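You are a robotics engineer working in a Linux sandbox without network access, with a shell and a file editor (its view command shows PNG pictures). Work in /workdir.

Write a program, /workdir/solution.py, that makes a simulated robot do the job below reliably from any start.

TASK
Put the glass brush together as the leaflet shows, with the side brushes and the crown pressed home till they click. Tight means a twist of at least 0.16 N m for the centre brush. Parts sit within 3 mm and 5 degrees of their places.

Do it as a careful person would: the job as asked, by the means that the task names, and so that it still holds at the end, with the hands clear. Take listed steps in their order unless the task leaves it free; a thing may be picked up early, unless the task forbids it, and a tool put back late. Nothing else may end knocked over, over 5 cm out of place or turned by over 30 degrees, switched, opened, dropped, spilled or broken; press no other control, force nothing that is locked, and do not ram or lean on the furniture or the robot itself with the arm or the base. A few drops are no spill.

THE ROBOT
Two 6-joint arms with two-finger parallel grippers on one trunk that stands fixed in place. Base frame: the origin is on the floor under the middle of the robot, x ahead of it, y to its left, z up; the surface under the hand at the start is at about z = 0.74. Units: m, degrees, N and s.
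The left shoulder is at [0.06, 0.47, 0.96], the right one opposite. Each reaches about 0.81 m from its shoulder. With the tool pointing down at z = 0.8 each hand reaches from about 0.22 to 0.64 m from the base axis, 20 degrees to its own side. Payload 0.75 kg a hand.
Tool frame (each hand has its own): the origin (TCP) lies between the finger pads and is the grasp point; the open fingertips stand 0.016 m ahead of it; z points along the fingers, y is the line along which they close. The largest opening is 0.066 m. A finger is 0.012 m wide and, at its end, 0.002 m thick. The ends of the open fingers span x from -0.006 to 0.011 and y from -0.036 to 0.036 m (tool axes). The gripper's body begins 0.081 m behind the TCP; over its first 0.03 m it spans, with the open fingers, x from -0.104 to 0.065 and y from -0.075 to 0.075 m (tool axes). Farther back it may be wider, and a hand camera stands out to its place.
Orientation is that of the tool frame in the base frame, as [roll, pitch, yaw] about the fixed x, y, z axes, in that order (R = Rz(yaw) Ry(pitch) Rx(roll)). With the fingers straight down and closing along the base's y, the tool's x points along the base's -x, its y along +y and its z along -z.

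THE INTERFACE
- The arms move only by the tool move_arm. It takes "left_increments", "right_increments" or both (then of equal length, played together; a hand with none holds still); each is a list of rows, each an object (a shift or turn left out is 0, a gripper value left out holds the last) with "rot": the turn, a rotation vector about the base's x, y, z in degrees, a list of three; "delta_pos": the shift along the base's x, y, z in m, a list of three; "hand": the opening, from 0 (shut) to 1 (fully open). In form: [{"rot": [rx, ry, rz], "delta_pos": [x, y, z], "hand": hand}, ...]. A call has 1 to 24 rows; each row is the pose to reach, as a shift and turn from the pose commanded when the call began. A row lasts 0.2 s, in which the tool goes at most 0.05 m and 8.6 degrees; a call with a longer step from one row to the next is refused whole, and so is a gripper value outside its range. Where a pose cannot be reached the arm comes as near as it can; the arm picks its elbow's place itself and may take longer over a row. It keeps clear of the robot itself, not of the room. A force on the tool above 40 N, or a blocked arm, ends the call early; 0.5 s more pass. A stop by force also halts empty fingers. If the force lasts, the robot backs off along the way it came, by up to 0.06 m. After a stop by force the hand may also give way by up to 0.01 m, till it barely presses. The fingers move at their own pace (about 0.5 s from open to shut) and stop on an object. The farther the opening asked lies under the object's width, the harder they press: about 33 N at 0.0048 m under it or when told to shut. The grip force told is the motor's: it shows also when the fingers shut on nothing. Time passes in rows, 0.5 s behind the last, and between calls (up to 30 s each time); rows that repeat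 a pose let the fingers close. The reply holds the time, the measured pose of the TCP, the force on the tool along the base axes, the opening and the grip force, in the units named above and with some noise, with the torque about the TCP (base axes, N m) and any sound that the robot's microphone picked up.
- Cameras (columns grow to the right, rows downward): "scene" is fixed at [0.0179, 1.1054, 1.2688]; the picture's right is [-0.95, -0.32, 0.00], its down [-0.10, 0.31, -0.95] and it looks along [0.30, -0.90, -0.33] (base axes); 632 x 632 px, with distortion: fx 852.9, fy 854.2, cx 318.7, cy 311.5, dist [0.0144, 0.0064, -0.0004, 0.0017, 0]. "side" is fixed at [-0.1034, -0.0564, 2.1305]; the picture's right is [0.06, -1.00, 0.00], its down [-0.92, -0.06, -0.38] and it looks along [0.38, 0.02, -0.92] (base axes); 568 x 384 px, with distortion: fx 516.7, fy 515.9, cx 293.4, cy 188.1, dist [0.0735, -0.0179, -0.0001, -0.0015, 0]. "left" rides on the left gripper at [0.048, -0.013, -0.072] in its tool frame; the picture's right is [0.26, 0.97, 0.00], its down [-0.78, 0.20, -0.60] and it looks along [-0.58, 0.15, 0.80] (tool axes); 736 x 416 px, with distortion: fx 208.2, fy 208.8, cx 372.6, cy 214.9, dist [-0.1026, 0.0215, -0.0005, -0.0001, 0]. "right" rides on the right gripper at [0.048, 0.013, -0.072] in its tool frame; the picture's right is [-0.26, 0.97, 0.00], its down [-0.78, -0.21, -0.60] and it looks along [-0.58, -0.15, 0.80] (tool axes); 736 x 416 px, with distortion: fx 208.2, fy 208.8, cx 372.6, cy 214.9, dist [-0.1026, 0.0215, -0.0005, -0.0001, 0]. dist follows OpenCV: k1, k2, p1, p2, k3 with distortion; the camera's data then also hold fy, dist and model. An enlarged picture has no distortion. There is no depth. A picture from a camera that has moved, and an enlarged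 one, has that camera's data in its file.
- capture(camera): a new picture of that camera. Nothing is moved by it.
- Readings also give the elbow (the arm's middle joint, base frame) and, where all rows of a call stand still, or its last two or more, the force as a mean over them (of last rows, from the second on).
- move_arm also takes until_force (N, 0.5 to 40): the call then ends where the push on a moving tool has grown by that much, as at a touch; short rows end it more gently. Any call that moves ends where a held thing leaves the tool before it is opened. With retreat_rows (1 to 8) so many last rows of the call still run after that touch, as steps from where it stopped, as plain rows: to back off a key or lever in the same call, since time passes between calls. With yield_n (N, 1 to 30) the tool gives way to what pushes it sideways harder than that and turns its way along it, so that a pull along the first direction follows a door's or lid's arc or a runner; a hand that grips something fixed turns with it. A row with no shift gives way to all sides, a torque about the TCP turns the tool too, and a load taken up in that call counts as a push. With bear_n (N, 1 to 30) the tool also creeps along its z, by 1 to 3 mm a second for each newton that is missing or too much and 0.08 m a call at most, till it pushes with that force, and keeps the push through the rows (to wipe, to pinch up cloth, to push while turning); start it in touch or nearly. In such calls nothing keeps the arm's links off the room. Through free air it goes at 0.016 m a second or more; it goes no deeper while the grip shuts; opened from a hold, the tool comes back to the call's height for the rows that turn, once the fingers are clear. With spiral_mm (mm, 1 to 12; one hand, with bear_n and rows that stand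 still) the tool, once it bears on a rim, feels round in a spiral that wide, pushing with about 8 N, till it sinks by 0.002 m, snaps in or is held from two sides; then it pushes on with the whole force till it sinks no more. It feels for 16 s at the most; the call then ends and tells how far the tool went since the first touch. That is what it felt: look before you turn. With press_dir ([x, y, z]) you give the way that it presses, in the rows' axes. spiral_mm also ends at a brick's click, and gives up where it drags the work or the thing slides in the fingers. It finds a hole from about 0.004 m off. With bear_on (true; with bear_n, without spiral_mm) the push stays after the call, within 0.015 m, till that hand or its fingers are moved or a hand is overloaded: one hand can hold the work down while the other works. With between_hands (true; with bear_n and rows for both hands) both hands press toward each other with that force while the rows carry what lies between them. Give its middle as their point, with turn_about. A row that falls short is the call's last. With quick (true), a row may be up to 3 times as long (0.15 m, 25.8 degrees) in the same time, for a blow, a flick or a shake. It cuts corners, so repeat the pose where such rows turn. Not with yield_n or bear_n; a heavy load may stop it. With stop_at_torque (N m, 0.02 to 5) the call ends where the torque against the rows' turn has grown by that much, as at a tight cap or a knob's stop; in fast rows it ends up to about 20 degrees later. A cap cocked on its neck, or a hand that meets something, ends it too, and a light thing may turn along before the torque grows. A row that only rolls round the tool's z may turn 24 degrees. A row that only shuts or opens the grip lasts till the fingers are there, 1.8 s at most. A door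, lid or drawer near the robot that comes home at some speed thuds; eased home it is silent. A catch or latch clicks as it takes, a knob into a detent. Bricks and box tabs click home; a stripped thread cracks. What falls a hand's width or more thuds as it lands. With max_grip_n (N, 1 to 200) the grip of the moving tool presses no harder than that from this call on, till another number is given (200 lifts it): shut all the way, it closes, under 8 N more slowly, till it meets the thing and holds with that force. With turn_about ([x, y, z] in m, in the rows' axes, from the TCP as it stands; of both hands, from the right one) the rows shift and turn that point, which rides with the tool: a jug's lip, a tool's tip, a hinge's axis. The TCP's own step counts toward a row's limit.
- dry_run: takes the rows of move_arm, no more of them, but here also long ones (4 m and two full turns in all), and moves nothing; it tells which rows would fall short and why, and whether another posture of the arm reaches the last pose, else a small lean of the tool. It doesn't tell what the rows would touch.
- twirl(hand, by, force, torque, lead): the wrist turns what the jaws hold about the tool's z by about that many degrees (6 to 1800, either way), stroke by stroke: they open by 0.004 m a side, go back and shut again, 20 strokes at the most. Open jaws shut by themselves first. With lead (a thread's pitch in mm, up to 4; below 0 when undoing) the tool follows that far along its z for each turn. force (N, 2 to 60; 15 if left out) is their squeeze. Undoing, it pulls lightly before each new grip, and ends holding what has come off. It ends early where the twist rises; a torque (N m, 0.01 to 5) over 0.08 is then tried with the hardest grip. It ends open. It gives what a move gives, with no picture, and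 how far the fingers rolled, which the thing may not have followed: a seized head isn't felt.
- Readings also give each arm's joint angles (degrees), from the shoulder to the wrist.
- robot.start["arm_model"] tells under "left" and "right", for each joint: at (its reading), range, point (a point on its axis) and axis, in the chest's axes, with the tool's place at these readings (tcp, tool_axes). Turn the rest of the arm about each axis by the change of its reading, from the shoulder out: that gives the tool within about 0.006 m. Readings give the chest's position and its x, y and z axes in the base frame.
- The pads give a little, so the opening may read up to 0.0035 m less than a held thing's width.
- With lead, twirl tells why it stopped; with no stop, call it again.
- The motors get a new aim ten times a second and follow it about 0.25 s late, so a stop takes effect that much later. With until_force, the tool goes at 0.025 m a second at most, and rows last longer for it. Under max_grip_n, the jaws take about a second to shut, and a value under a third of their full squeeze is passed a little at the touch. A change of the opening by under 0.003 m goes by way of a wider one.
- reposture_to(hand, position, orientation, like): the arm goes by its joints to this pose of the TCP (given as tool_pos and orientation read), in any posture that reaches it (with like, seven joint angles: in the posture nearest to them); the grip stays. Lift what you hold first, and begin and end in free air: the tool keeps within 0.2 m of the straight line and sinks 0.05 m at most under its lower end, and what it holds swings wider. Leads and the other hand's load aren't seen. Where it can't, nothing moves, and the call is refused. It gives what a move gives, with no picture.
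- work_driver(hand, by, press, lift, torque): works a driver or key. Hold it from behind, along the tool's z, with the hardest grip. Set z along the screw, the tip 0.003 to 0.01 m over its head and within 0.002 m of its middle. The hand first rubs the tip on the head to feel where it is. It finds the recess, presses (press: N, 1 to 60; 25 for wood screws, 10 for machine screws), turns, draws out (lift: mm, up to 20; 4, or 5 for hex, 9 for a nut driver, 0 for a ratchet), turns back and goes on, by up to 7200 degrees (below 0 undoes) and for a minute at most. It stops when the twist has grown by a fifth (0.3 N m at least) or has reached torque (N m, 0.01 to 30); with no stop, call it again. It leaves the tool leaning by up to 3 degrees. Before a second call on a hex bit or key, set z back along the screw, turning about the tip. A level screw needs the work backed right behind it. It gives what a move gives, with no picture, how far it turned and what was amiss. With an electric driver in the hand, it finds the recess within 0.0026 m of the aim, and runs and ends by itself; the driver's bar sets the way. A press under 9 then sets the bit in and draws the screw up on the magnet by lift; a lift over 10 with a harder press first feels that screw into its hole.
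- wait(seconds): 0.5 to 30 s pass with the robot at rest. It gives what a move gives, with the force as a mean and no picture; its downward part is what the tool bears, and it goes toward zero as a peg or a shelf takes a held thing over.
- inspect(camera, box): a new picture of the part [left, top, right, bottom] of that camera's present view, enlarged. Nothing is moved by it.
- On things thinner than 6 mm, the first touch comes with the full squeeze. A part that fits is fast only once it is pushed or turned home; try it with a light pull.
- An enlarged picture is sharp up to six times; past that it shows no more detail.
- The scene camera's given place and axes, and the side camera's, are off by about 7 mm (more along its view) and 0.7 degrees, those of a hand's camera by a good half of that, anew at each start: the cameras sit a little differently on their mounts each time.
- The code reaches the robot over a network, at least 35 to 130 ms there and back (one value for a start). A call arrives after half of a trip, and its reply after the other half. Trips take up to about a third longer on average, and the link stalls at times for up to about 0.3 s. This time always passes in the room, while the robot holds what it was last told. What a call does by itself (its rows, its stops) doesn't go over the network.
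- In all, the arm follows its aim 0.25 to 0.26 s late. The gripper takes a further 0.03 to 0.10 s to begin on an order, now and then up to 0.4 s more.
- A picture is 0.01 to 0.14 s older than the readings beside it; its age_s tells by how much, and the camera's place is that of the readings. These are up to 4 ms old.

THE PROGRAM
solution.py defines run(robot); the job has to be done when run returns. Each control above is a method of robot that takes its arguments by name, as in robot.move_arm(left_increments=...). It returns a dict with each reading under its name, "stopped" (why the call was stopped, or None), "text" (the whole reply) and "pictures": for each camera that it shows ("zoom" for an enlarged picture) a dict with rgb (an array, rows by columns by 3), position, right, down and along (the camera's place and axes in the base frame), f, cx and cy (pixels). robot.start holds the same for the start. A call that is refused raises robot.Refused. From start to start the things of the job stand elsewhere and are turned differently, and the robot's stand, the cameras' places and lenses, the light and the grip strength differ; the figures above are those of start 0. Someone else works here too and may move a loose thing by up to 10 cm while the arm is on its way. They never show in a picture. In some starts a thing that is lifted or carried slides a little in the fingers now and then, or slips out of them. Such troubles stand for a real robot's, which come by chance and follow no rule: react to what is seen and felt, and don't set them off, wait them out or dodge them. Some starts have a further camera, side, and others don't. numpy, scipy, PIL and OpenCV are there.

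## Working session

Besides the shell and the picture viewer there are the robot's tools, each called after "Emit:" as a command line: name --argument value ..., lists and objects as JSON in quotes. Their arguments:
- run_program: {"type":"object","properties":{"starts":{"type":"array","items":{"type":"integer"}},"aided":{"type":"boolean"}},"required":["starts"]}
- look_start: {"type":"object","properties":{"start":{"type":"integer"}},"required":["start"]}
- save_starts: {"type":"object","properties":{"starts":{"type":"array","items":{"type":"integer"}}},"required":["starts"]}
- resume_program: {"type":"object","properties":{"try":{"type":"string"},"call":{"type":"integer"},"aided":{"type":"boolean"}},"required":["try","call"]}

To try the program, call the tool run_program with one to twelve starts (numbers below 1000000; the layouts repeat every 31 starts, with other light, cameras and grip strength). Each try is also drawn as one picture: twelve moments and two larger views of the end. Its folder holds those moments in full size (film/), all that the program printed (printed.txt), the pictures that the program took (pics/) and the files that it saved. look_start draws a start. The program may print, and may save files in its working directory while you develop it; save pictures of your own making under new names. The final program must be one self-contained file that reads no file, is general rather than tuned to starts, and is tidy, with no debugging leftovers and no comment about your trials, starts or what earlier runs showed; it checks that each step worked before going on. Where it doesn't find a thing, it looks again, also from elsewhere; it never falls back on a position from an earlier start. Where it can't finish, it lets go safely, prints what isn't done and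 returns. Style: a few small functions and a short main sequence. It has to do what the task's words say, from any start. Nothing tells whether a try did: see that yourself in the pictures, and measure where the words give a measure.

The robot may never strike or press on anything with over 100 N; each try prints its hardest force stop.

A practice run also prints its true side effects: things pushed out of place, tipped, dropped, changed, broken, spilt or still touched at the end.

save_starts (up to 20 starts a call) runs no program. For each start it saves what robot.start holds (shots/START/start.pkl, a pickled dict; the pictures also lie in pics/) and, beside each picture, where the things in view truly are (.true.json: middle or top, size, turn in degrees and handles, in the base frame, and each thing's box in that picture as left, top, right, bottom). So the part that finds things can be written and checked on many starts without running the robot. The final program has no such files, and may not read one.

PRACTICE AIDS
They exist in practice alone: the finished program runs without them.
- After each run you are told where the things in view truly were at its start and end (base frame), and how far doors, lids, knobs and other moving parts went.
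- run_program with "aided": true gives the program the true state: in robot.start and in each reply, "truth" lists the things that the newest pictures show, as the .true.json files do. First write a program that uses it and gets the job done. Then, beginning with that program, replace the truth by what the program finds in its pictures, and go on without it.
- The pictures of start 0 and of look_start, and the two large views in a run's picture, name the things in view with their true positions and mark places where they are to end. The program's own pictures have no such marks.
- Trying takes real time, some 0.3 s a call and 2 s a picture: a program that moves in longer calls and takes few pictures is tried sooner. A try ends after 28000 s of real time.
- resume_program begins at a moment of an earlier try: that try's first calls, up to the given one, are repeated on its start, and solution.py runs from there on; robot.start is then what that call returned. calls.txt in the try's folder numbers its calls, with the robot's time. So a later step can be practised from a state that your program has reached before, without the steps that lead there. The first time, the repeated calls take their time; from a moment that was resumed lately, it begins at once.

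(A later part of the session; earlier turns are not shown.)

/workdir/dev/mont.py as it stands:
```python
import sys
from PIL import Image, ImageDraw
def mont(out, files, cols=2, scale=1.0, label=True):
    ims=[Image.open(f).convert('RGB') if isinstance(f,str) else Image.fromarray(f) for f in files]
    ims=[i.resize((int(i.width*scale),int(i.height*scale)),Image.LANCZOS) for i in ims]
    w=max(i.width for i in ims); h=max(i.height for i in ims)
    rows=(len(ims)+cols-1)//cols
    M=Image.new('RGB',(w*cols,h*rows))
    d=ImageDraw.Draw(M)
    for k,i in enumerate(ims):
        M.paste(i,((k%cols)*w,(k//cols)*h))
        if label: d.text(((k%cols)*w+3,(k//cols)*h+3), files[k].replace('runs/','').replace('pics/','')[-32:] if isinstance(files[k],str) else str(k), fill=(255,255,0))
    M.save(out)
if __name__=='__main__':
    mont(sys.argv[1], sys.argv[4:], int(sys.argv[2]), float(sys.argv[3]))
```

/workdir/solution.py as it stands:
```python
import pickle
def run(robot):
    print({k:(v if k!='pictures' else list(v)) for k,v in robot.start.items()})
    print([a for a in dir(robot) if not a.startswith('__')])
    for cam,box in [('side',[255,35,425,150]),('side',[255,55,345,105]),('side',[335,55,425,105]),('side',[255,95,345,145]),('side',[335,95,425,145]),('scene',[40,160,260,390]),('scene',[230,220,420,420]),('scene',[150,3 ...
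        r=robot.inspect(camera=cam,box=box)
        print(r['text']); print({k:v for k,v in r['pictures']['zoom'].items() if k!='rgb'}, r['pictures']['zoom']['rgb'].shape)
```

View /tmp/a.png

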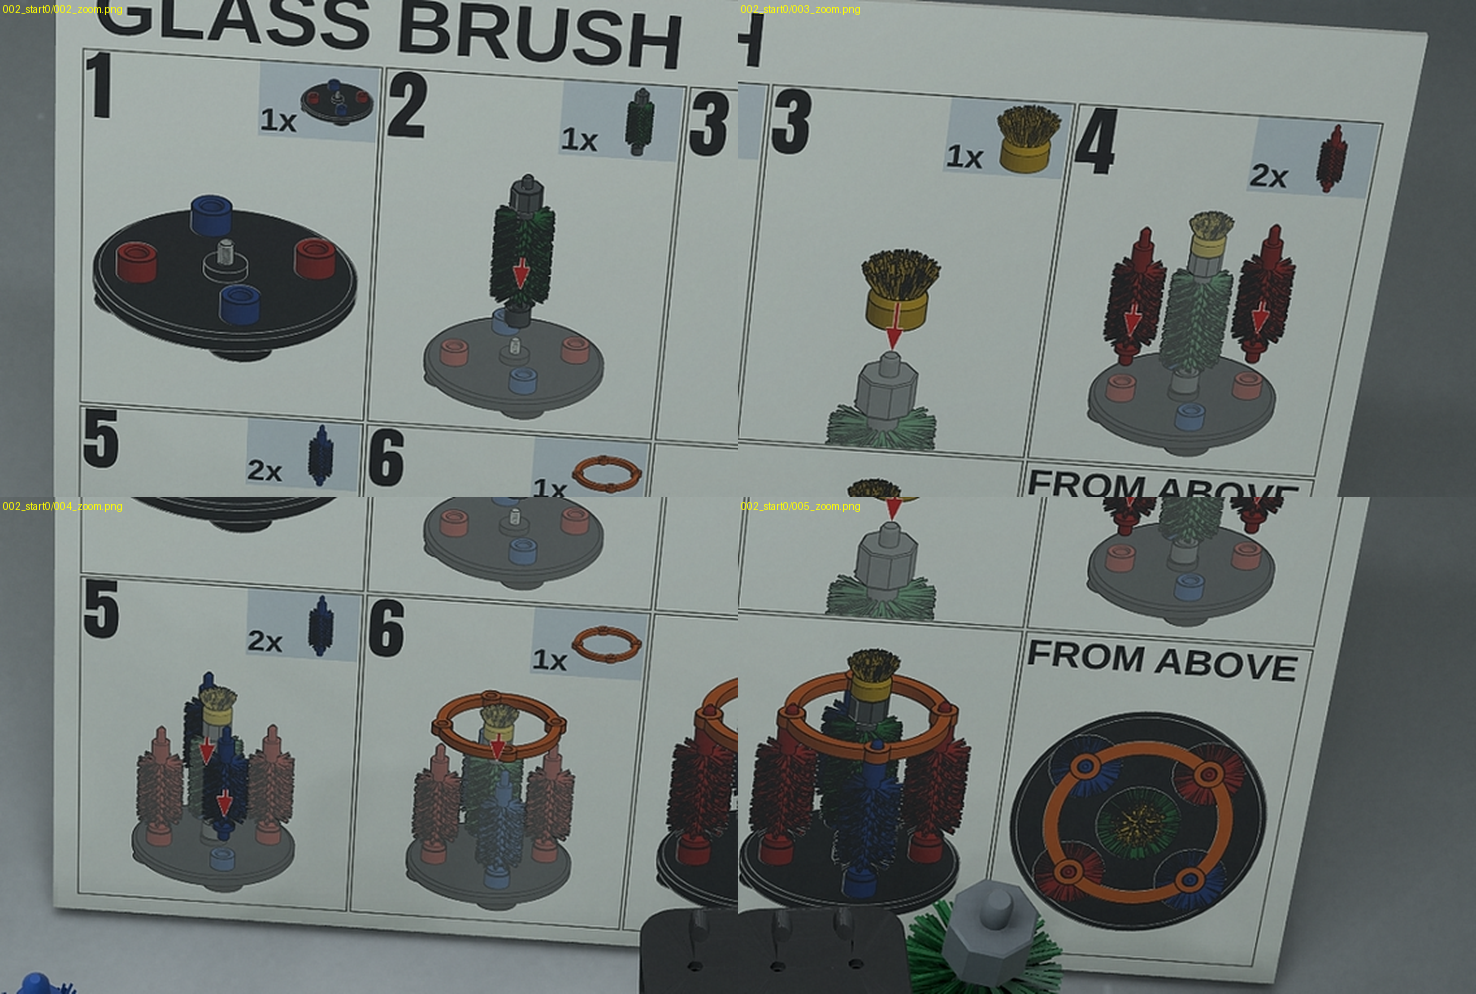

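View /tmp/b.png

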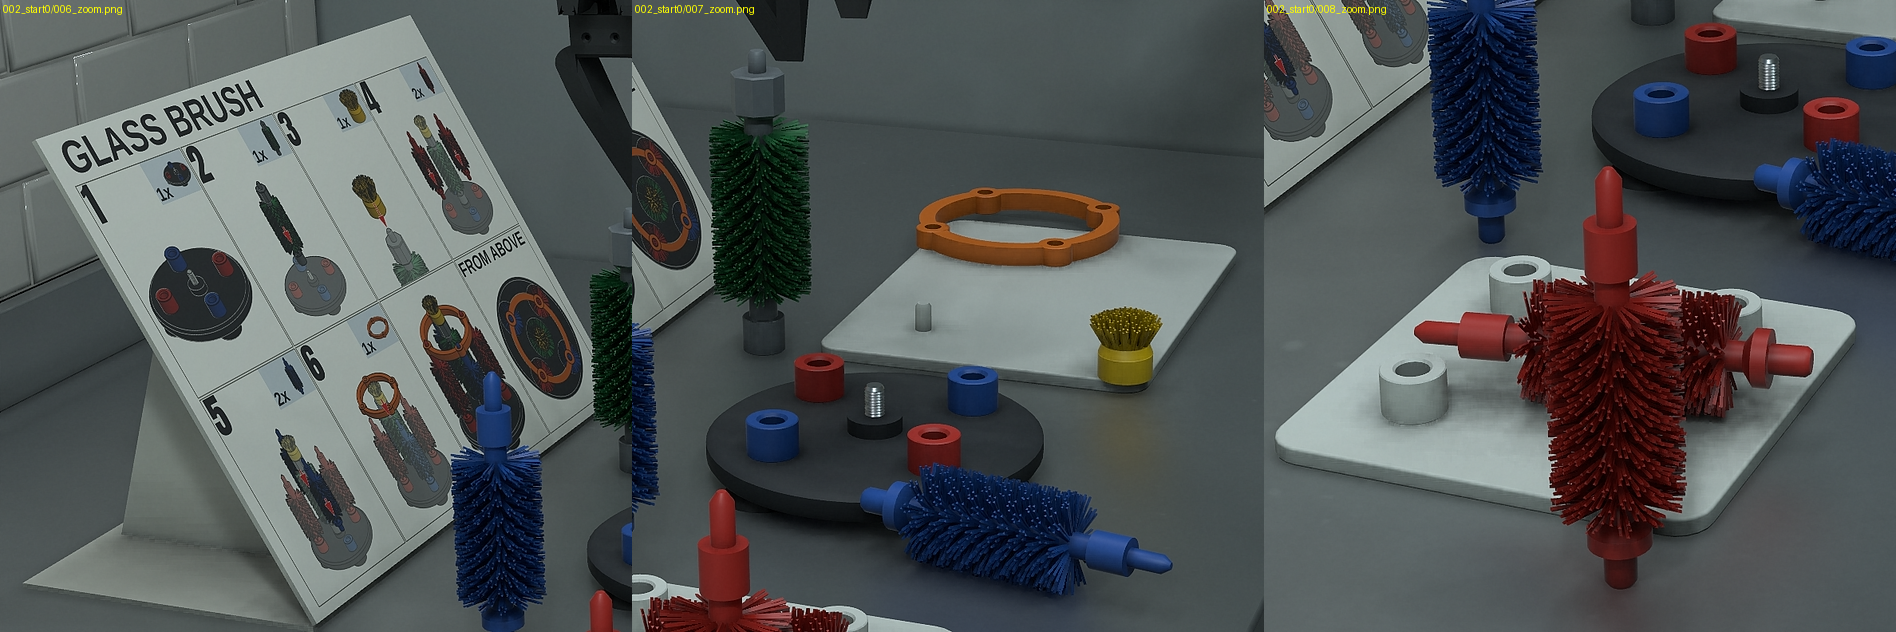

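```bash
cd /workdir; cat > dev/summ.py <<'E'
import json,glob,pickle,sys
for s in range(0,31):
    fs=glob.glob(f'shots/{s}/pics/*.true.json')
    if not fs: continue
    seen={}
    for f in fs:
        for t in json.load(open(f))['things']:
            seen[(t['name'],tuple(t['centre']))]=t
    st=pickle.load(open(f'shots/{s}/start.pkl','rb'))
    print(s, list(st['pictures']), [ (k,p['rgb'].shape[:2],round(p['f'])) for k,p in st['pictures'].items()], st['pictures']['scene']['position'], st['chest position'], st['left_tool_pos'], st['right_tool_pos'])
    for k in sorted(seen):
        t=seen[k]; print('   ',t['name'].ljust(20),t['centre'],'yaw',t['yaw'],'tilt',t['tilt'],t['foot_top_z'], t['size'] if s<3 else '')
E
python3 dev/summ.py
```

```text
0 ['scene', 'right', 'left', 'side'] [('scene', (632, 632), 853), ('right', (416, 736), 208), ('left', (416, 736), 208), ('side', (384, 568), 517)] [0.0179 1.1054 1.2688] [-0.0002, 0.0, 0.9599] [0.3659, 0.2036, 1.0511] [0.3164, -0.1585, 1.0353]
    brush base           [0.444, -0.076, 0.763] yaw -86.0 tilt 0 [0.74, 0.786] [0.17, 0.17, 0.046]
    centre brush         [0.563, -0.223, 0.827] yaw 56.0 tilt 0 [0.74, 0.914] [0.054, 0.054, 0.174]
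    centre brush board   [0.435, -0.34, 0.752] yaw -90.0 tilt 0 [0.74, 0.764] [0.25, 0.19, 0.024]
    crown brush          [0.352, -0.223, 0.767] yaw 101.0 tilt 0 [0.748, 0.785] [0.038, 0.038, 0.038]
    guide ring           [0.478, -0.444, 0.754] yaw 84.0 tilt 0 [0.747, 0.76] [0.126, 0.126, 0.012]
    side brush           [0.341, 0.023, 0.763] yaw 79.0 tilt 90 [0.731, 0.794] [0.046, 0.046, 0.158]
    side brush           [0.363, 0.31, 0.819] yaw -31.0 tilt 0 [0.74, 0.898] [0.046, 0.046, 0.158]
    side brush           [0.411, 0.2, 0.771] yaw 98.0 tilt 90 [0.748, 0.794] [0.046, 0.046, 0.158]
    side brush           [0.526, 0.063, 0.819] yaw -153.0 tilt 0 [0.74, 0.898] [0.046, 0.046, 0.158]
    side brush board     [0.433, 0.185, 0.753] yaw -92.0 tilt 0 [0.74, 0.766] [0.18, 0.18, 0.026]
1 ['scene', 'right', 'left', 'side'] [('scene', (632, 632), 853), ('right', (416, 736), 208), ('left', (416, 736), 208), ('side', (384, 568), 471)] [0.0148 1.1151 1.184 ] [-0.0, -0.0, 0.9599] [0.3341, 0.1183, 1.043] [0.3285, -0.1325, 1.0273]
    brush base           [0.467, -0.055, 0.763] yaw -80.0 tilt 0 [0.74, 0.786] [0.17, 0.17, 0.046]
    centre brush         [0.568, -0.37, 0.767] yaw -101.0 tilt 90 [0.73, 0.804] [0.054, 0.054, 0.174]
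    centre brush board   [0.38, -0.338, 0.752] yaw -92.0 tilt 0 [0.74, 0.764] [0.25, 0.19, 0.024]
    crown brush          [0.535, -0.213, 0.759] yaw 121.0 tilt 0 [0.74, 0.778] [0.038, 0.038, 0.038]
    glass brush leaflet  [0.698, -0.061, 0.873] yaw -96.0 tilt 0 [0.74, 1.005] [0.42, 0.193, 0.265]
    guide ring           [0.383, -0.472, 0.753] yaw 130.0 tilt 6 [0.738, 0.768] [0.126, 0.126, 0.012]
    side brush           [0.318, -0.069, 0.819] yaw -63.0 tilt 0 [0.74, 0.898] [0.046, 0.046, 0.158]
    side brush           [0.331, 0.159, 0.771] yaw -177.0 tilt 90 [0.739, 0.802] [0.046, 0.046, 0.158]
    side brush           [0.463, 0.327, 0.819] yaw -95.0 tilt 0 [0.74, 0.898] [0.046, 0.046, 0.158]
    side brush           [0.527, 0.153, 0.819] yaw 18.0 tilt 0 [0.74, 0.898] [0.046, 0.046, 0.158]
    side brush board     [0.324, 0.178, 0.753] yaw -91.0 tilt 0 [0.74, 0.766] [0.18, 0.18, 0.026]
2 ['scene', 'right', 'left', 'side'] [('scene', (632, 632), 853), ('right', (416, 736), 208), ('left', (416, 736), 208), ('side', (384, 568), 434)] [-0.0347  1.0052  1.2426] [0.0, -0.0, 0.9599] [0.3432, 0.0871, 0.9702] [0.3157, -0.1611, 1.0655]
    brush base           [0.476, -0.114, 0.763] yaw -89.0 tilt 0 [0.74, 0.786] [0.17, 0.17, 0.046]
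    centre brush         [0.582, -0.307, 0.827] yaw 116.0 tilt 0 [0.74, 0.914] [0.054, 0.054, 0.174]
    centre brush board   [0.421, -0.395, 0.752] yaw -86.0 tilt 0 [0.74, 0.764] [0.25, 0.19, 0.024]
    crown brush          [0.469, -0.267, 0.767] yaw 88.0 tilt 0 [0.748, 0.786] [0.038, 0.038, 0.038]
    guide ring           [0.485, -0.483, 0.753] yaw -120.0 tilt 7 [0.738, 0.769] [0.126, 0.126, 0.012]
    side brush           [0.367, 0.273, 0.819] yaw -176.0 tilt 0 [0.74, 0.898] [0.046, 0.046, 0.158]
    side brush           [0.503, 0.279, 0.819] yaw -116.0 tilt 0 [0.74, 0.898] [0.046, 0.046, 0.158]
    side brush           [0.525, 0.063, 0.819] yaw 170.0 tilt 0 [0.74, 0.898] [0.046, 0.046, 0.158]
    side brush           [0.566, 0.148, 0.819] yaw 12.0 tilt 0 [0.74, 0.898] [0.046, 0.046, 0.158]
    side brush board     [0.407, 0.114, 0.753] yaw -73.0 tilt 0 [0.74, 0.766] [0.18, 0.18, 0.026]
3 ['scene', 'right', 'left', 'side'] [('scene', (632, 632), 853), ('right', (416, 736), 208), ('left', (416, 736), 208), ('side', (384, 568), 517)] [0.1875 0.6925 1.1907] [-0.0, -0.0, 0.9599] [0.34, 0.1, 1.0141] [0.3697, -0.1944, 1.0142]
    brush base           [0.405, -0.11, 0.763] yaw -90.0 tilt 0 [0.74, 0.786] 
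    centre brush         [0.413, -0.315, 0.835] yaw 1.0 tilt 0 [0.748, 0.922] 
    centre brush board   [0.387, -0.411, 0.752] yaw -105.0 tilt 0 [0.74, 0.764] 
    crown brush          [0.462, -0.238, 0.759] yaw 109.0 tilt 0 [0.74, 0.778] 
    glass brush leaflet  [0.677, -0.2, 0.873] yaw -82.0 tilt 0 [0.74, 1.005] 
    guide ring           [0.337, -0.546, 0.752] yaw -36.0 tilt 6 [0.738, 0.766] 
    side brush           [0.354, 0.023, 0.819] yaw -21.0 tilt 0 [0.74, 0.898] 
    side brush           [0.416, 0.244, 0.819] yaw -63.0 tilt 0 [0.74, 0.898] 
    side brush           [0.467, 0.041, 0.77] yaw 158.0 tilt 82 [0.736, 0.804] 
    side brush           [0.467, 0.164, 0.771] yaw -30.0 tilt 90 [0.743, 0.798] 
    side brush board     [0.385, 0.14, 0.753] yaw -90.0 tilt 0 [0.74, 0.766] 
4 ['scene', 'right', 'left', 'side'] [('scene', (632, 632), 806), ('right', (416, 736), 208), ('left', (416, 736), 208), ('side', (384, 568), 517)] [0.2145 0.7887 1.2487] [0.0001, -0.0, 0.96] [0.3402, 0.099, 1.0287] [0.3643, -0.2061, 1.0181]
    brush base           [0.355, -0.11, 0.763] yaw -90.0 tilt 0 [0.74, 0.786] 
    centre brush         [0.446, -0.25, 0.827] yaw 24.0 tilt 0 [0.74, 0.914] 
    centre brush board   [0.303, -0.41, 0.752] yaw -69.0 tilt 0 [0.74, 0.764] 
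    crown brush          [0.244, -0.411, 0.767] yaw -51.0 tilt 0 [0.748, 0.785] 
    glass brush leaflet  [0.654, -0.073, 0.873] yaw -103.0 tilt 0 [0.74, 1.005] 
    guide ring           [0.337, -0.521, 0.754] yaw -80.0 tilt 1 [0.747, 0.76] 
    side brush           [0.32, 0.267, 0.819] yaw -34.0 tilt 0 [0.74, 0.898] 
    side brush           [0.353, 0.027, 0.819] yaw -136.0 tilt 0 [0.74, 0.898] 
    side brush           [0.466, 0.051, 0.819] yaw 162.0 tilt 0 [0.74, 0.898] 
    side brush           [0.579, 0.161, 0.763] yaw -177.0 tilt 90 [0.737, 0.789] 
    side brush board     [0.335, 0.14, 0.753] yaw -90.0 tilt 0 [0.74, 0.766] 
5 ['scene', 'right', 'left', 'side'] [('scene', (632, 632), 746), ('right', (416, 736), 208), ('left', (416, 736), 208), ('side', (384, 568), 447)] [-0.3387  0.5157  1.1459] [0.0002, -0.0, 0.9599] [0.2769, 0.0864, 1.0705] [0.3853, -0.1619, 0.9705]
    brush base           [0.355, -0.06, 0.763] yaw -90.0 tilt 0 [0.74, 0.786] 
    centre brush         [0.442, -0.201, 0.827] yaw 101.0 tilt 0 [0.74, 0.914] 
    centre brush board   [0.389, -0.389, 0.752] yaw -105.0 tilt 0 [0.74, 0.764] 
    crown brush          [0.272, -0.192, 0.759] yaw 44.0 tilt 0 [0.74, 0.778] 
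    glass brush leaflet  [0.642, -0.095, 0.873] yaw -85.0 tilt 0 [0.74, 1.005] 
    guide ring           [0.359, -0.392, 0.754] yaw 67.0 tilt 0 [0.748, 0.76] 
    side brush           [0.302, 0.064, 0.819] yaw 81.0 tilt 0 [0.74, 0.898] 
    side brush           [0.351, 0.283, 0.771] yaw 102.0 tilt 90 [0.748, 0.794] 
    side brush           [0.44, 0.151, 0.819] yaw -19.0 tilt 0 [0.74, 0.898] 
    side brush           [0.448, 0.283, 0.819] yaw -53.0 tilt 0 [0.74, 0.898] 
    side brush board     [0.338, 0.202, 0.753] yaw -88.0 tilt 0 [0.74, 0.766] 
6 ['scene', 'right', 'left', 'side'] [('scene', (632, 632), 848), ('right', (416, 736), 208), ('left', (416, 736), 208), ('side', (384, 568), 473)] [0.22   0.8818 1.1233] [-0.0, 0.0, 0.9599] [0.3139, 0.164, 1.0881] [0.2803, -0.075, 1.0465]
    brush base           [0.446, -0.001, 0.763] yaw -88.0 tilt 0 [0.74, 0.786] 
    centre brush         [0.553, -0.22, 0.827] yaw 83.0 tilt 0 [0.74, 0.914] 
    centre brush board   [0.429, -0.269, 0.752] yaw -91.0 tilt 0 [0.74, 0.764] 
    crown brush          [0.601, -0.138, 0.759] yaw -56.0 tilt 0 [0.74, 0.778] 
    guide ring           [0.518, -0.342, 0.754] yaw 75.0 tilt 1 [0.747, 0.761] 
    side brush           [0.366, 0.132, 0.819] yaw 169.0 tilt 0 [0.74, 0.898] 
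    side brush           [0.439, 0.239, 0.773] yaw 34.0 tilt 87 [0.742, 0.803] 
    side brush           [0.483, 0.387, 0.819] yaw -27.0 tilt 0 [0.74, 0.898] 
    side brush           [0.559, 0.294, 0.819] yaw 86.0 tilt 0 [0.74, 0.898] 
    side brush board     [0.422, 0.24, 0.753] yaw -94.0 tilt 0 [0.74, 0.766] 
7 ['scene', 'right', 'left', 'side'] [('scene', (632, 632), 853), ('right', (416, 736), 208), ('left', (416, 736), 208), ('side', (384, 568), 468)] [0.0098 1.0905 1.2091] [-0.0, -0.0001, 0.96] [0.3472, 0.0691, 0.9949] [0.3588, -0.2155, 1.0205]
    brush base           [0.38, -0.146, 0.763] yaw 78.0 tilt 0 [0.74, 0.786] 
    centre brush         [0.582, -0.253, 0.827] yaw -5.0 tilt 0 [0.74, 0.914] 
    centre brush board   [0.42, -0.449, 0.752] yaw -73.0 tilt 0 [0.74, 0.764] 
    crown brush          [0.418, -0.453, 0.767] yaw 17.0 tilt 0 [0.748, 0.785] 
    guide ring           [0.531, -0.466, 0.753] yaw -172.0 tilt 7 [0.739, 0.768] 
    side brush           [0.364, 0.119, 0.772] yaw -34.0 tilt 92 [0.743, 0.8] 
    side brush           [0.437, 0.28, 0.819] yaw -140.0 tilt 0 [0.74, 0.898] 
    side brush           [0.561, 0.229, 0.763] yaw -24.0 tilt 90 [0.736, 0.79] 
    side brush           [0.564, 0.053, 0.819] yaw 27.0 tilt 0 [0.74, 0.898] 
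    side brush board     [0.435, 0.14, 0.753] yaw -90.0 tilt 0 [0.74, 0.766] 
8 ['scene', 'right', 'left', 'side'] [('scene', (632, 632), 623), ('right', (416, 736), 208), ('left', (416, 736), 208), ('side', (384, 568), 487)] [0.5882 0.7665 1.0803] [0.0001, 0.0, 0.96] [0.3326, 0.1227, 1.0404] [0.3177, -0.1567, 1.043]
    brush base           [0.436, -0.113, 0.763] yaw -90.0 tilt 0 [0.74, 0.786] 
    centre brush         [0.576, -0.311, 0.827] yaw -135.0 tilt 0 [0.74, 0.914] 
    centre brush board   [0.424, -0.411, 0.752] yaw -90.0 tilt 0 [0.74, 0.764] 
    crown brush          [0.371, -0.305, 0.767] yaw 12.0 tilt 0 [0.748, 0.785] 
    guide ring           [0.529, -0.457, 0.753] yaw -176.0 tilt 6 [0.739, 0.766] 
    side brush           [0.394, 0.247, 0.819] yaw 94.0 tilt 0 [0.74, 0.898] 
    side brush           [0.486, 0.032, 0.819] yaw -42.0 tilt 0 [0.74, 0.898] 
    side brush           [0.536, 0.251, 0.819] yaw -34.0 tilt 0 [0.74, 0.898] 
    side brush           [0.571, 0.138, 0.819] yaw -173.0 tilt 0 [0.74, 0.898] 
    side brush board     [0.435, 0.14, 0.753] yaw -90.0 tilt 0 [0.74, 0.766] 
9 ['scene', 'right', 'left', 'side'] [('scene', (632, 632), 731), ('right', (416, 736), 208), ('left', (416, 736), 208), ('side', (384, 568), 517)] [0.3715 0.816  1.3019] [0.0003, 0.0, 0.9599] [0.3349, 0.2507, 1.0567] [0.3494, -0.0556, 1.0007]
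    brush base           [0.478, 0.01, 0.763] yaw -54.0 tilt 0 [0.74, 0.786] 
    centre brush         [0.485, -0.247, 0.835] yaw -141.0 tilt 0 [0.748, 0.922] 
    centre brush board   [0.435, -0.29, 0.752] yaw -90.0 tilt 0 [0.74, 0.764] 
    crown brush          [0.575, -0.221, 0.759] yaw -51.0 tilt 0 [0.74, 0.778] 
    guide ring           [0.432, -0.429, 0.753] yaw -25.0 tilt 6 [0.738, 0.767] 
    side brush           [0.358, 0.237, 0.771] yaw 128.0 tilt 90 [0.739, 0.802] 
    side brush           [0.457, 0.38, 0.819] yaw 65.0 tilt 0 [0.74, 0.898] 
    side brush           [0.54, 0.351, 0.819] yaw -13.0 tilt 0 [0.74, 0.898] 
    side brush           [0.578, 0.204, 0.819] yaw 94.0 tilt 0 [0.74, 0.898] 
    side brush board     [0.435, 0.24, 0.753] yaw -90.0 tilt 0 [0.74, 0.766] 
10 ['scene', 'right', 'left', 'side'] [('scene', (632, 632), 632), ('right', (416, 736), 208), ('left', (416, 736), 208), ('side', (384, 568), 511)] [0.8486 0.6141 1.3003] [0.0, 0.0, 0.9601] [0.3199, 0.1513, 1.0471] [0.3295, -0.1297, 1.0406]
    brush base           [0.438, -0.083, 0.763] yaw -114.0 tilt 0 [0.74, 0.786] 
    centre brush         [0.414, -0.268, 0.835] yaw -93.0 tilt 0 [0.748, 0.922] 
    centre brush board   [0.366, -0.346, 0.752] yaw -93.0 tilt 0 [0.74, 0.764] 
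    crown brush          [0.297, -0.255, 0.767] yaw -9.0 tilt 0 [0.748, 0.785] 
    glass brush leaflet  [0.695, -0.011, 0.873] yaw -89.0 tilt 0 [0.74, 1.005] 
    guide ring           [0.369, -0.413, 0.754] yaw 51.0 tilt 0 [0.748, 0.76] 
    side brush           [0.299, 0.122, 0.771] yaw -41.0 tilt 90 [0.744, 0.798] 
    side brush           [0.368, 0.328, 0.819] yaw 87.0 tilt 0 [0.74, 0.898] 
    side brush           [0.473, 0.311, 0.819] yaw 2.0 tilt 0 [0.74, 0.898] 
    side brush           [0.518, 0.203, 0.819] yaw -49.0 tilt 0 [0.74, 0.898] 
    side brush board     [0.323, 0.195, 0.753] yaw -91.0 tilt 0 [0.74, 0.766] 
11 ['scene', 'right', 'left', 'side'] [('scene', (632, 632), 635), ('right', (416, 736), 208), ('left', (416, 736), 208), ('side', (384, 568), 493)] [0.2189 0.8541 1.1216] [0.0001, 0.0, 0.96] [0.36, 0.2641, 1.0242] [0.3435, -0.084, 0.97]
    brush base           [0.39, -0.009, 0.763] yaw 4.0 tilt 0 [0.74, 0.786] 
    centre brush         [0.479, -0.164, 0.835] yaw -91.0 tilt 0 [0.748, 0.922] 
    centre brush board   [0.444, -0.29, 0.752] yaw -85.0 tilt 0 [0.74, 0.764] 
    crown brush          [0.518, 0.029, 0.759] yaw 94.0 tilt 0 [0.74, 0.778] 
    glass brush leaflet  [0.762, 0.008, 0.873] yaw -86.0 tilt 0 [0.74, 1.005] 
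    guide ring           [0.535, -0.36, 0.754] yaw -152.0 tilt 6 [0.738, 0.769] 
    side brush           [0.375, 0.331, 0.771] yaw -93.0 tilt 90 [0.746, 0.795] 
    side brush           [0.529, 0.208, 0.771] yaw -162.0 tilt 90 [0.744, 0.798] 
    side brush           [0.554, 0.097, 0.819] yaw 122.0 tilt 0 [0.74, 0.898] 
    side brush           [0.573, 0.335, 0.819] yaw -114.0 tilt 0 [0.74, 0.898] 
    side brush board     [0.45, 0.245, 0.753] yaw -92.0 tilt 0 [0.74, 0.766] 
12 ['scene', 'right', 'left', 'side'] [('scene', (632, 632), 853), ('right', (416, 736), 208), ('left', (416, 736), 208), ('side', (384, 568), 363)] [-0.0693  1.5759  1.3526] [-0.0001, 0.0001, 0.9598] [0.2817, 0.0691, 1.06] [0.3566, -0.2191, 1.0504]
    brush base           [0.405, -0.11, 0.763] yaw -90.0 tilt 0 [0.74, 0.786] 
    centre brush         [0.311, -0.273, 0.835] yaw 67.0 tilt 0 [0.748, 0.922] 
    centre brush board   [0.313, -0.378, 0.752] yaw -87.0 tilt 0 [0.74, 0.764] 
    crown brush          [0.479, -0.242, 0.759] yaw 157.0 tilt 0 [0.74, 0.778] 
    glass brush leaflet  [0.693, -0.1, 0.873] yaw -101.0 tilt 0 [0.74, 1.005] 
    guide ring           [0.347, -0.483, 0.754] yaw -40.0 tilt 0 [0.748, 0.76] 
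    side brush           [0.306, 0.366, 0.763] yaw 35.0 tilt 90 [0.731, 0.795] 
    side brush           [0.313, 0.154, 0.773] yaw 26.0 tilt 87 [0.744, 0.801] 
    side brush           [0.375, 0.02, 0.819] yaw 149.0 tilt 0 [0.74, 0.898] 
    side brush           [0.434, 0.27, 0.763] yaw -85.0 tilt 90 [0.736, 0.79] 
    side brush board     [0.386, 0.141, 0.753] yaw -90.0 tilt 0 [0.74, 0.766] 
13 ['scene', 'right', 'left', 'side'] [('scene', (632, 632), 732), ('right', (416, 736), 208), ('left', (416, 736), 208), ('side', (384, 568), 517)] [0.313  0.8095 1.2312] [0.0001, 0.0, 0.96] [0.3331, 0.1206, 0.9928] [0.3274, -0.134, 0.9991]
    brush base           [0.405, -0.06, 0.763] yaw -90.0 tilt 0 [0.74, 0.786] 
    centre brush         [0.545, -0.287, 0.827] yaw -9.0 tilt 0 [0.74, 0.914] 
    centre brush board   [0.385, -0.34, 0.752] yaw -90.0 tilt 0 [0.74, 0.764] 
    crown brush          [0.317, -0.196, 0.759] yaw -129.0 tilt 0 [0.74, 0.778] 
    glass brush leaflet  [0.687, 0.008, 0.873] yaw -99.0 tilt 0 [0.74, 1.005] 
    guide ring           [0.455, -0.412, 0.754] yaw -170.0 tilt 0 [0.748, 0.76] 
    side brush           [0.392, 0.278, 0.771] yaw 166.0 tilt 90 [0.738, 0.803] 
    side brush           [0.47, 0.066, 0.819] yaw 76.0 tilt 0 [0.74, 0.898] 
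    side brush           [0.471, 0.151, 0.819] yaw -94.0 tilt 0 [0.74, 0.898] 
    side brush           [0.491, 0.243, 0.819] yaw 167.0 tilt 0 [0.74, 0.898] 
    side brush board     [0.375, 0.206, 0.753] yaw -93.0 tilt 0 [0.74, 0.766] 
14 ['scene', 'right', 'left', 'side'] [('scene', (632, 632), 811), ('right', (416, 736), 208), ('left', (416, 736), 208), ('side', (384, 568), 402)] [-0.6273  0.5499  1.3773] [0.0, 0.0001, 0.96] [0.3051, 0.1803, 1.0999] [0.2764, -0.0873, 1.0714]
    brush base           [0.426, -0.053, 0.763] yaw -83.0 tilt 0 [0.74, 0.786] 
    centre brush         [0.395, -0.245, 0.835] yaw -173.0 tilt 0 [0.748, 0.922] 
    centre brush board   [0.372, -0.346, 0.752] yaw -91.0 tilt 0 [0.74, 0.764] 
    crown brush          [0.281, -0.158, 0.759] yaw -154.0 tilt 0 [0.74, 0.778] 
    guide ring           [0.435, -0.452, 0.752] yaw 45.0 tilt 6 [0.739, 0.765] 
    side brush           [0.413, 0.107, 0.771] yaw 65.0 tilt 91 [0.743, 0.798] 
    side brush           [0.415, 0.323, 0.819] yaw 72.0 tilt 0 [0.74, 0.898] 
    side brush           [0.499, 0.278, 0.819] yaw -93.0 tilt 0 [0.74, 0.898] 
    side brush           [0.52, 0.151, 0.819] yaw -149.0 tilt 0 [0.74, 0.898] 
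    side brush board     [0.385, 0.19, 0.753] yaw -90.0 tilt 0 [0.74, 0.766] 
15 ['scene', 'right', 'left', 'side'] [('scene', (632, 632), 814), ('right', (416, 736), 208), ('left', (416, 736), 208), ('side', (384, 568), 517)] [0.1638 0.7712 1.1593] [0.0, 0.0, 0.9602] [0.3386, 0.1036, 0.994] [0.3158, -0.1609, 1.0907]
    brush base           [0.405, -0.06, 0.763] yaw -90.0 tilt 0 [0.74, 0.786] 
    centre brush         [0.538, -0.268, 0.827] yaw -86.0 tilt 0 [0.74, 0.914] 
    centre brush board   [0.31, -0.337, 0.752] yaw -86.0 tilt 0 [0.74, 0.764] 
    crown brush          [0.457, -0.192, 0.759] yaw -159.0 tilt 0 [0.74, 0.778] 
    glass brush leaflet  [0.696, -0.012, 0.873] yaw -89.0 tilt 0 [0.74, 1.005] 
    guide ring           [0.319, -0.445, 0.754] yaw -171.0 tilt 0 [0.747, 0.76] 
    side brush           [0.34, 0.317, 0.819] yaw 52.0 tilt 0 [0.74, 0.898] 
    side brush           [0.448, 0.067, 0.819] yaw -73.0 tilt 0 [0.74, 0.898] 
    side brush           [0.469, 0.215, 0.771] yaw -175.0 tilt 90 [0.744, 0.798] 
    side brush           [0.53, 0.094, 0.819] yaw -170.0 tilt 0 [0.74, 0.898] 
    side brush board     [0.385, 0.19, 0.753] yaw -90.0 tilt 0 [0.74, 0.766] 
```

```bash
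cd /workdir; python3 dev/mont.py /tmp/a.png 4 0.79 $(for i in 1 2 3 4 5 6 7 8; do echo shots/$i/pics/000_scene.png; done); python3 dev/mont.py /tmp/b.png 4 0.79 $(for i in 9 10 11 12 13 14 15; do echo shots/$i/pics/000_scene.png; done)
```

```text
(no output)
```

View /tmp/a.png

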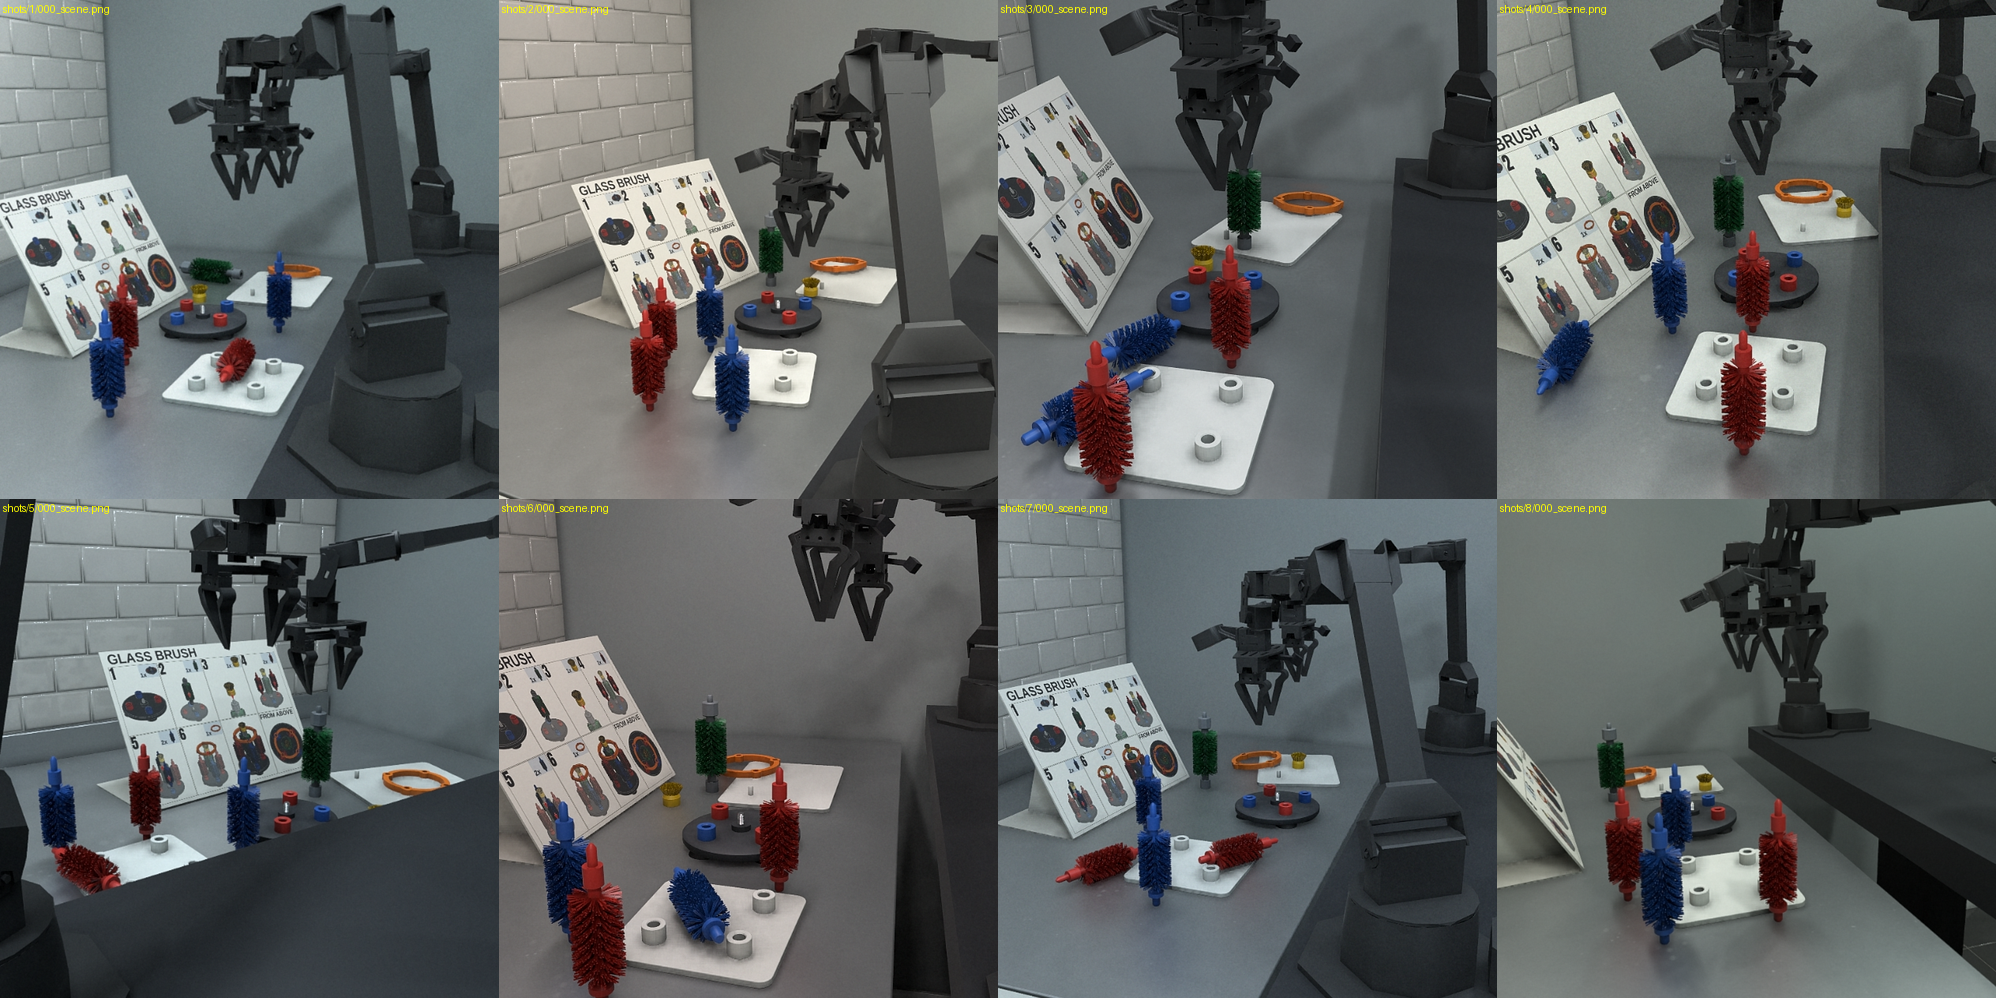

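View /tmp/b.png

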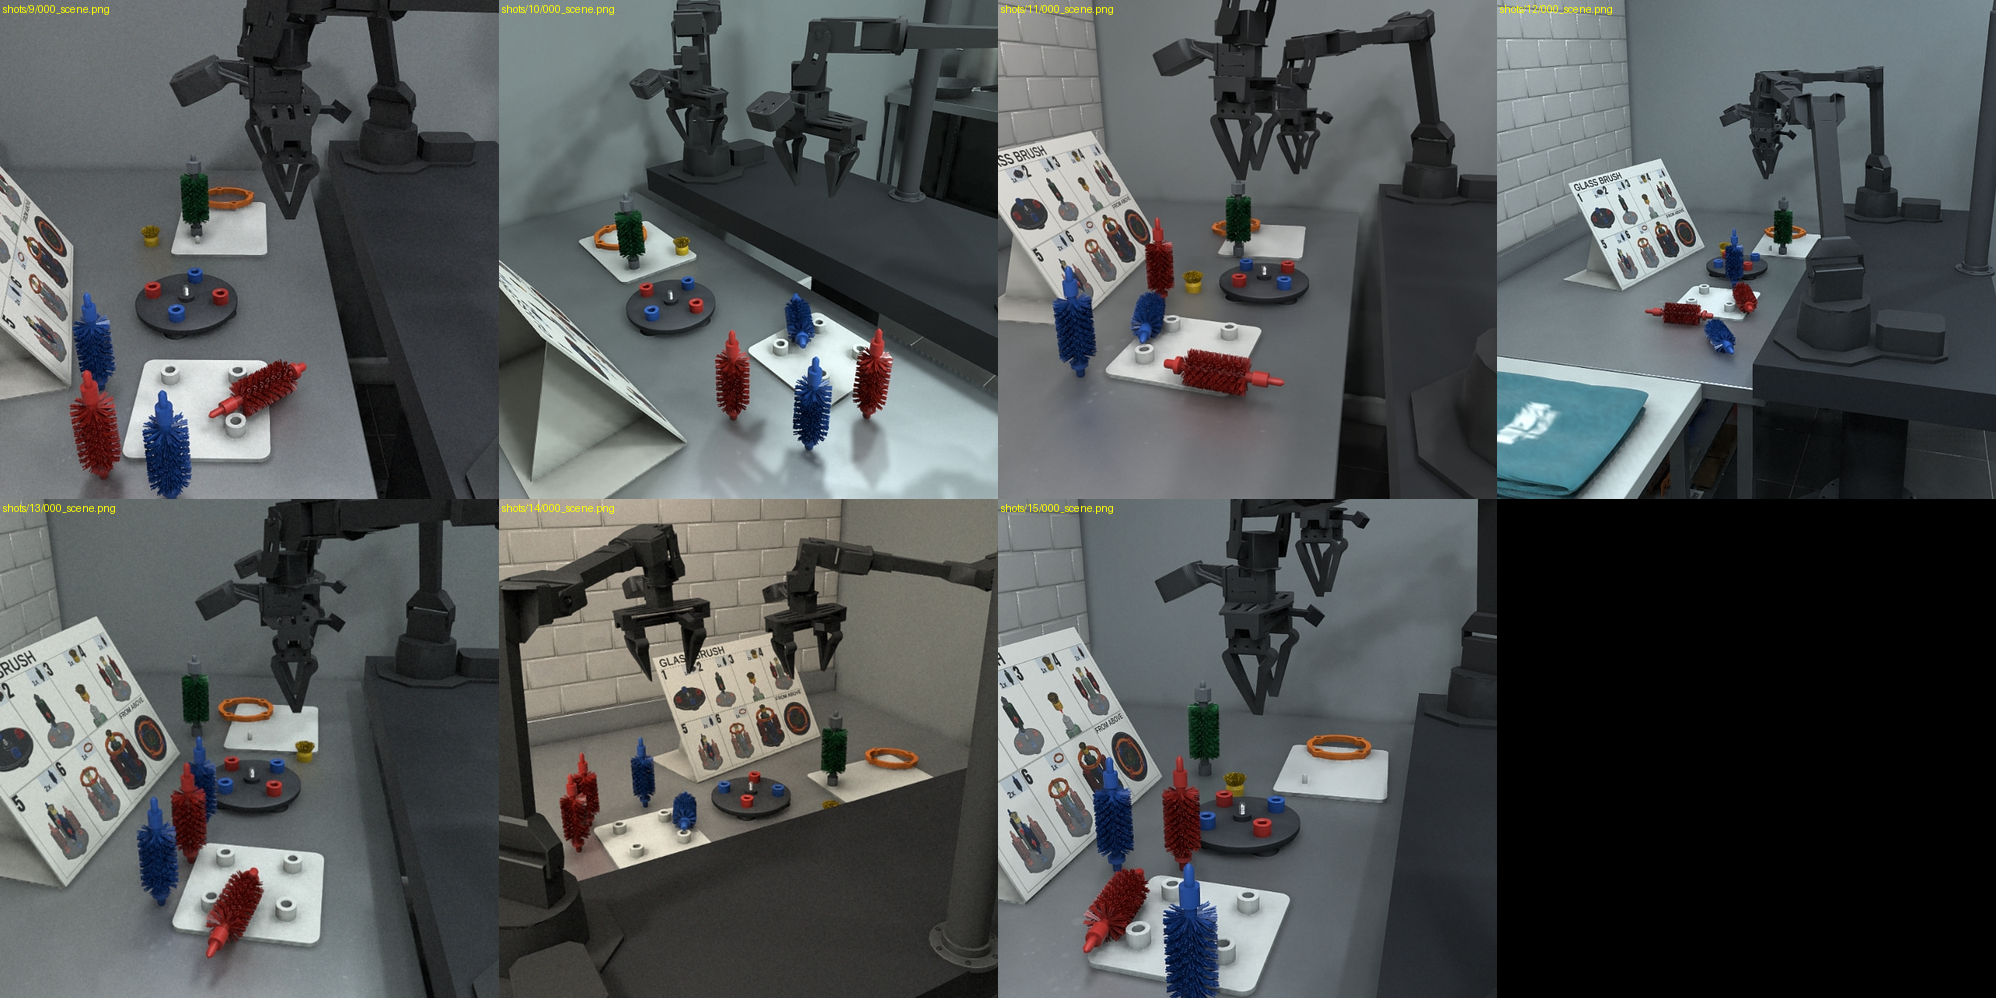

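```bash
cd /workdir; cat > dev/base0.py <<'E'
import numpy as np, pickle, time
from scipy.spatial.transform import Rotation as Rot
np.set_printoptions(precision=4, suppress=True, linewidth=160)
LOG=[]
class B:
    def __init__(s, robot):
        s.r=robot; s.last=robot.start
    def pose(s,h):
        return np.array(s.last[h+'_tool_pos']), Rot.from_euler('xyz',s.last[h+'_orientation'],degrees=True).as_matrix()
    def step(s,h,d,rv=(0,0,0),hand=None,n=None,hold=0,**kw):
        d=np.array(d,float); rv=np.array(rv,float)
        n=n or max(1,int(np.ceil(max(np.linalg.norm(d)/0.03,np.linalg.norm(rv)/7))))
        while n+hold>24:
            s.step(h,d/2,rv/2,hand); d=d/2; rv=rv/2; n=(n+1)//2
        rows=[dict(delta_pos=list(d*min(1,(i+1)/n)),rot=list(rv*min(1,(i+1)/n))) for i in range(n+hold)]
        if hand is not None:
            for r in rows: r['hand']=hand
        s.last=s.r.move_arm(**{h+'_increments':rows},**kw)
        if s.last['stopped']: print('STOP',s.last['stopped'])
        return s.last
    def go(s,h,p,R,it=1,hand=None,verbose=True):
        for i in range(it):
            p0,R0=s.pose(h)
            s.step(h,np.array(p)-p0,Rot.from_matrix(R@R0.T).as_rotvec(degrees=True),hand)
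            p0,R0=s.pose(h)
            if verbose: print(h,'err',(p0-p)*1000,Rot.from_matrix(R0@R.T).as_rotvec(degrees=True).round(1),'F',s.last[h+'_force'],'t',s.last['t'])
    def snap(s,cam,box=None,tag=''):
        r=s.r.capture(camera=cam) if box is None else s.r.inspect(camera=cam,box=[int(b) for b in box])
        p=list(r['pictures'].values())[0]
        LOG.append(dict(tag=tag,cam=cam,pic=p,read={k:v for k,v in s.last.items() if k not in('pictures',)},box=box))
        return p
def toolR(az,tilt,roll=0):
    return (Rot.from_euler('z',az,degrees=True)*Rot.from_euler('y',-tilt,degrees=True)*Rot.from_euler('x',180,degrees=True)*Rot.from_euler('z',roll,degrees=True)).as_matrix()
def proj(pic,P):
    import cv2
    R=np.array([pic['right'],pic['down'],pic['along']]); X=(np.atleast_2d(P)-pic['position'])@R.T
    x=X[:,:2]/X[:,2:]
    if 'dist' in pic:
        k1,k2,p1,p2,k3=pic['dist']; r2=(x**2).sum(1,keepdims=True); x=x*(1+k1*r2+k2*r2**2)
    return x*[pic['f'],pic.get('fy',pic['f'])]+[pic['cx'],pic['cy']]
def boxat(pic,P,rad):
    c=proj(pic,P)[0]; d=np.linalg.norm(np.array(P)-pic['position']); r=rad/d*pic['f']
    H,W=pic['rgb'].shape[:2]
    return [max(0,c[0]-r),max(0,c[1]-r),min(W,c[0]+r),min(H,c[1]+r)]
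def save():
    pickle.dump(LOG,open('log.pkl','wb'))
E
cat dev/base0.py - > solution.py <<'E'
def run(robot):
    b=B(robot)
    base=np.array([0.444,-0.076,0.763])
    print(b.pose('right'))
    r=b.step('left',[-0.02,0.1,0.02]); print(r['text'], list(r['pictures']))
    for i,(p,az,tilt,roll) in enumerate([((0.36,-0.12,0.98),45,0,180),((0.36,-0.12,0.93),45,0,180),((0.40,-0.10,0.90),45,0,180),((0.40,-0.12,0.95),45,0,90),((0.45,-0.07,0.96),45,0,0),((0.45,-0.07,0.90),45,20,0),((0.43,-0.09,0.90),45,45,0),((0.40,-0.13,0.90),45,70,0),((0.38,-0.15,0.92),45,90,0)]):
        R=toolR(az,tilt,roll)
        print('pose',i)
        b.go('right',p,R,it=3)
        print(b.last['right_joint angles'])
        pic=b.snap('right',tag=f'p{i}')
        b.snap('right',boxat(pic,base,0.10),tag=f'z{i}')
    save()
E
```

```text
(no output)
```

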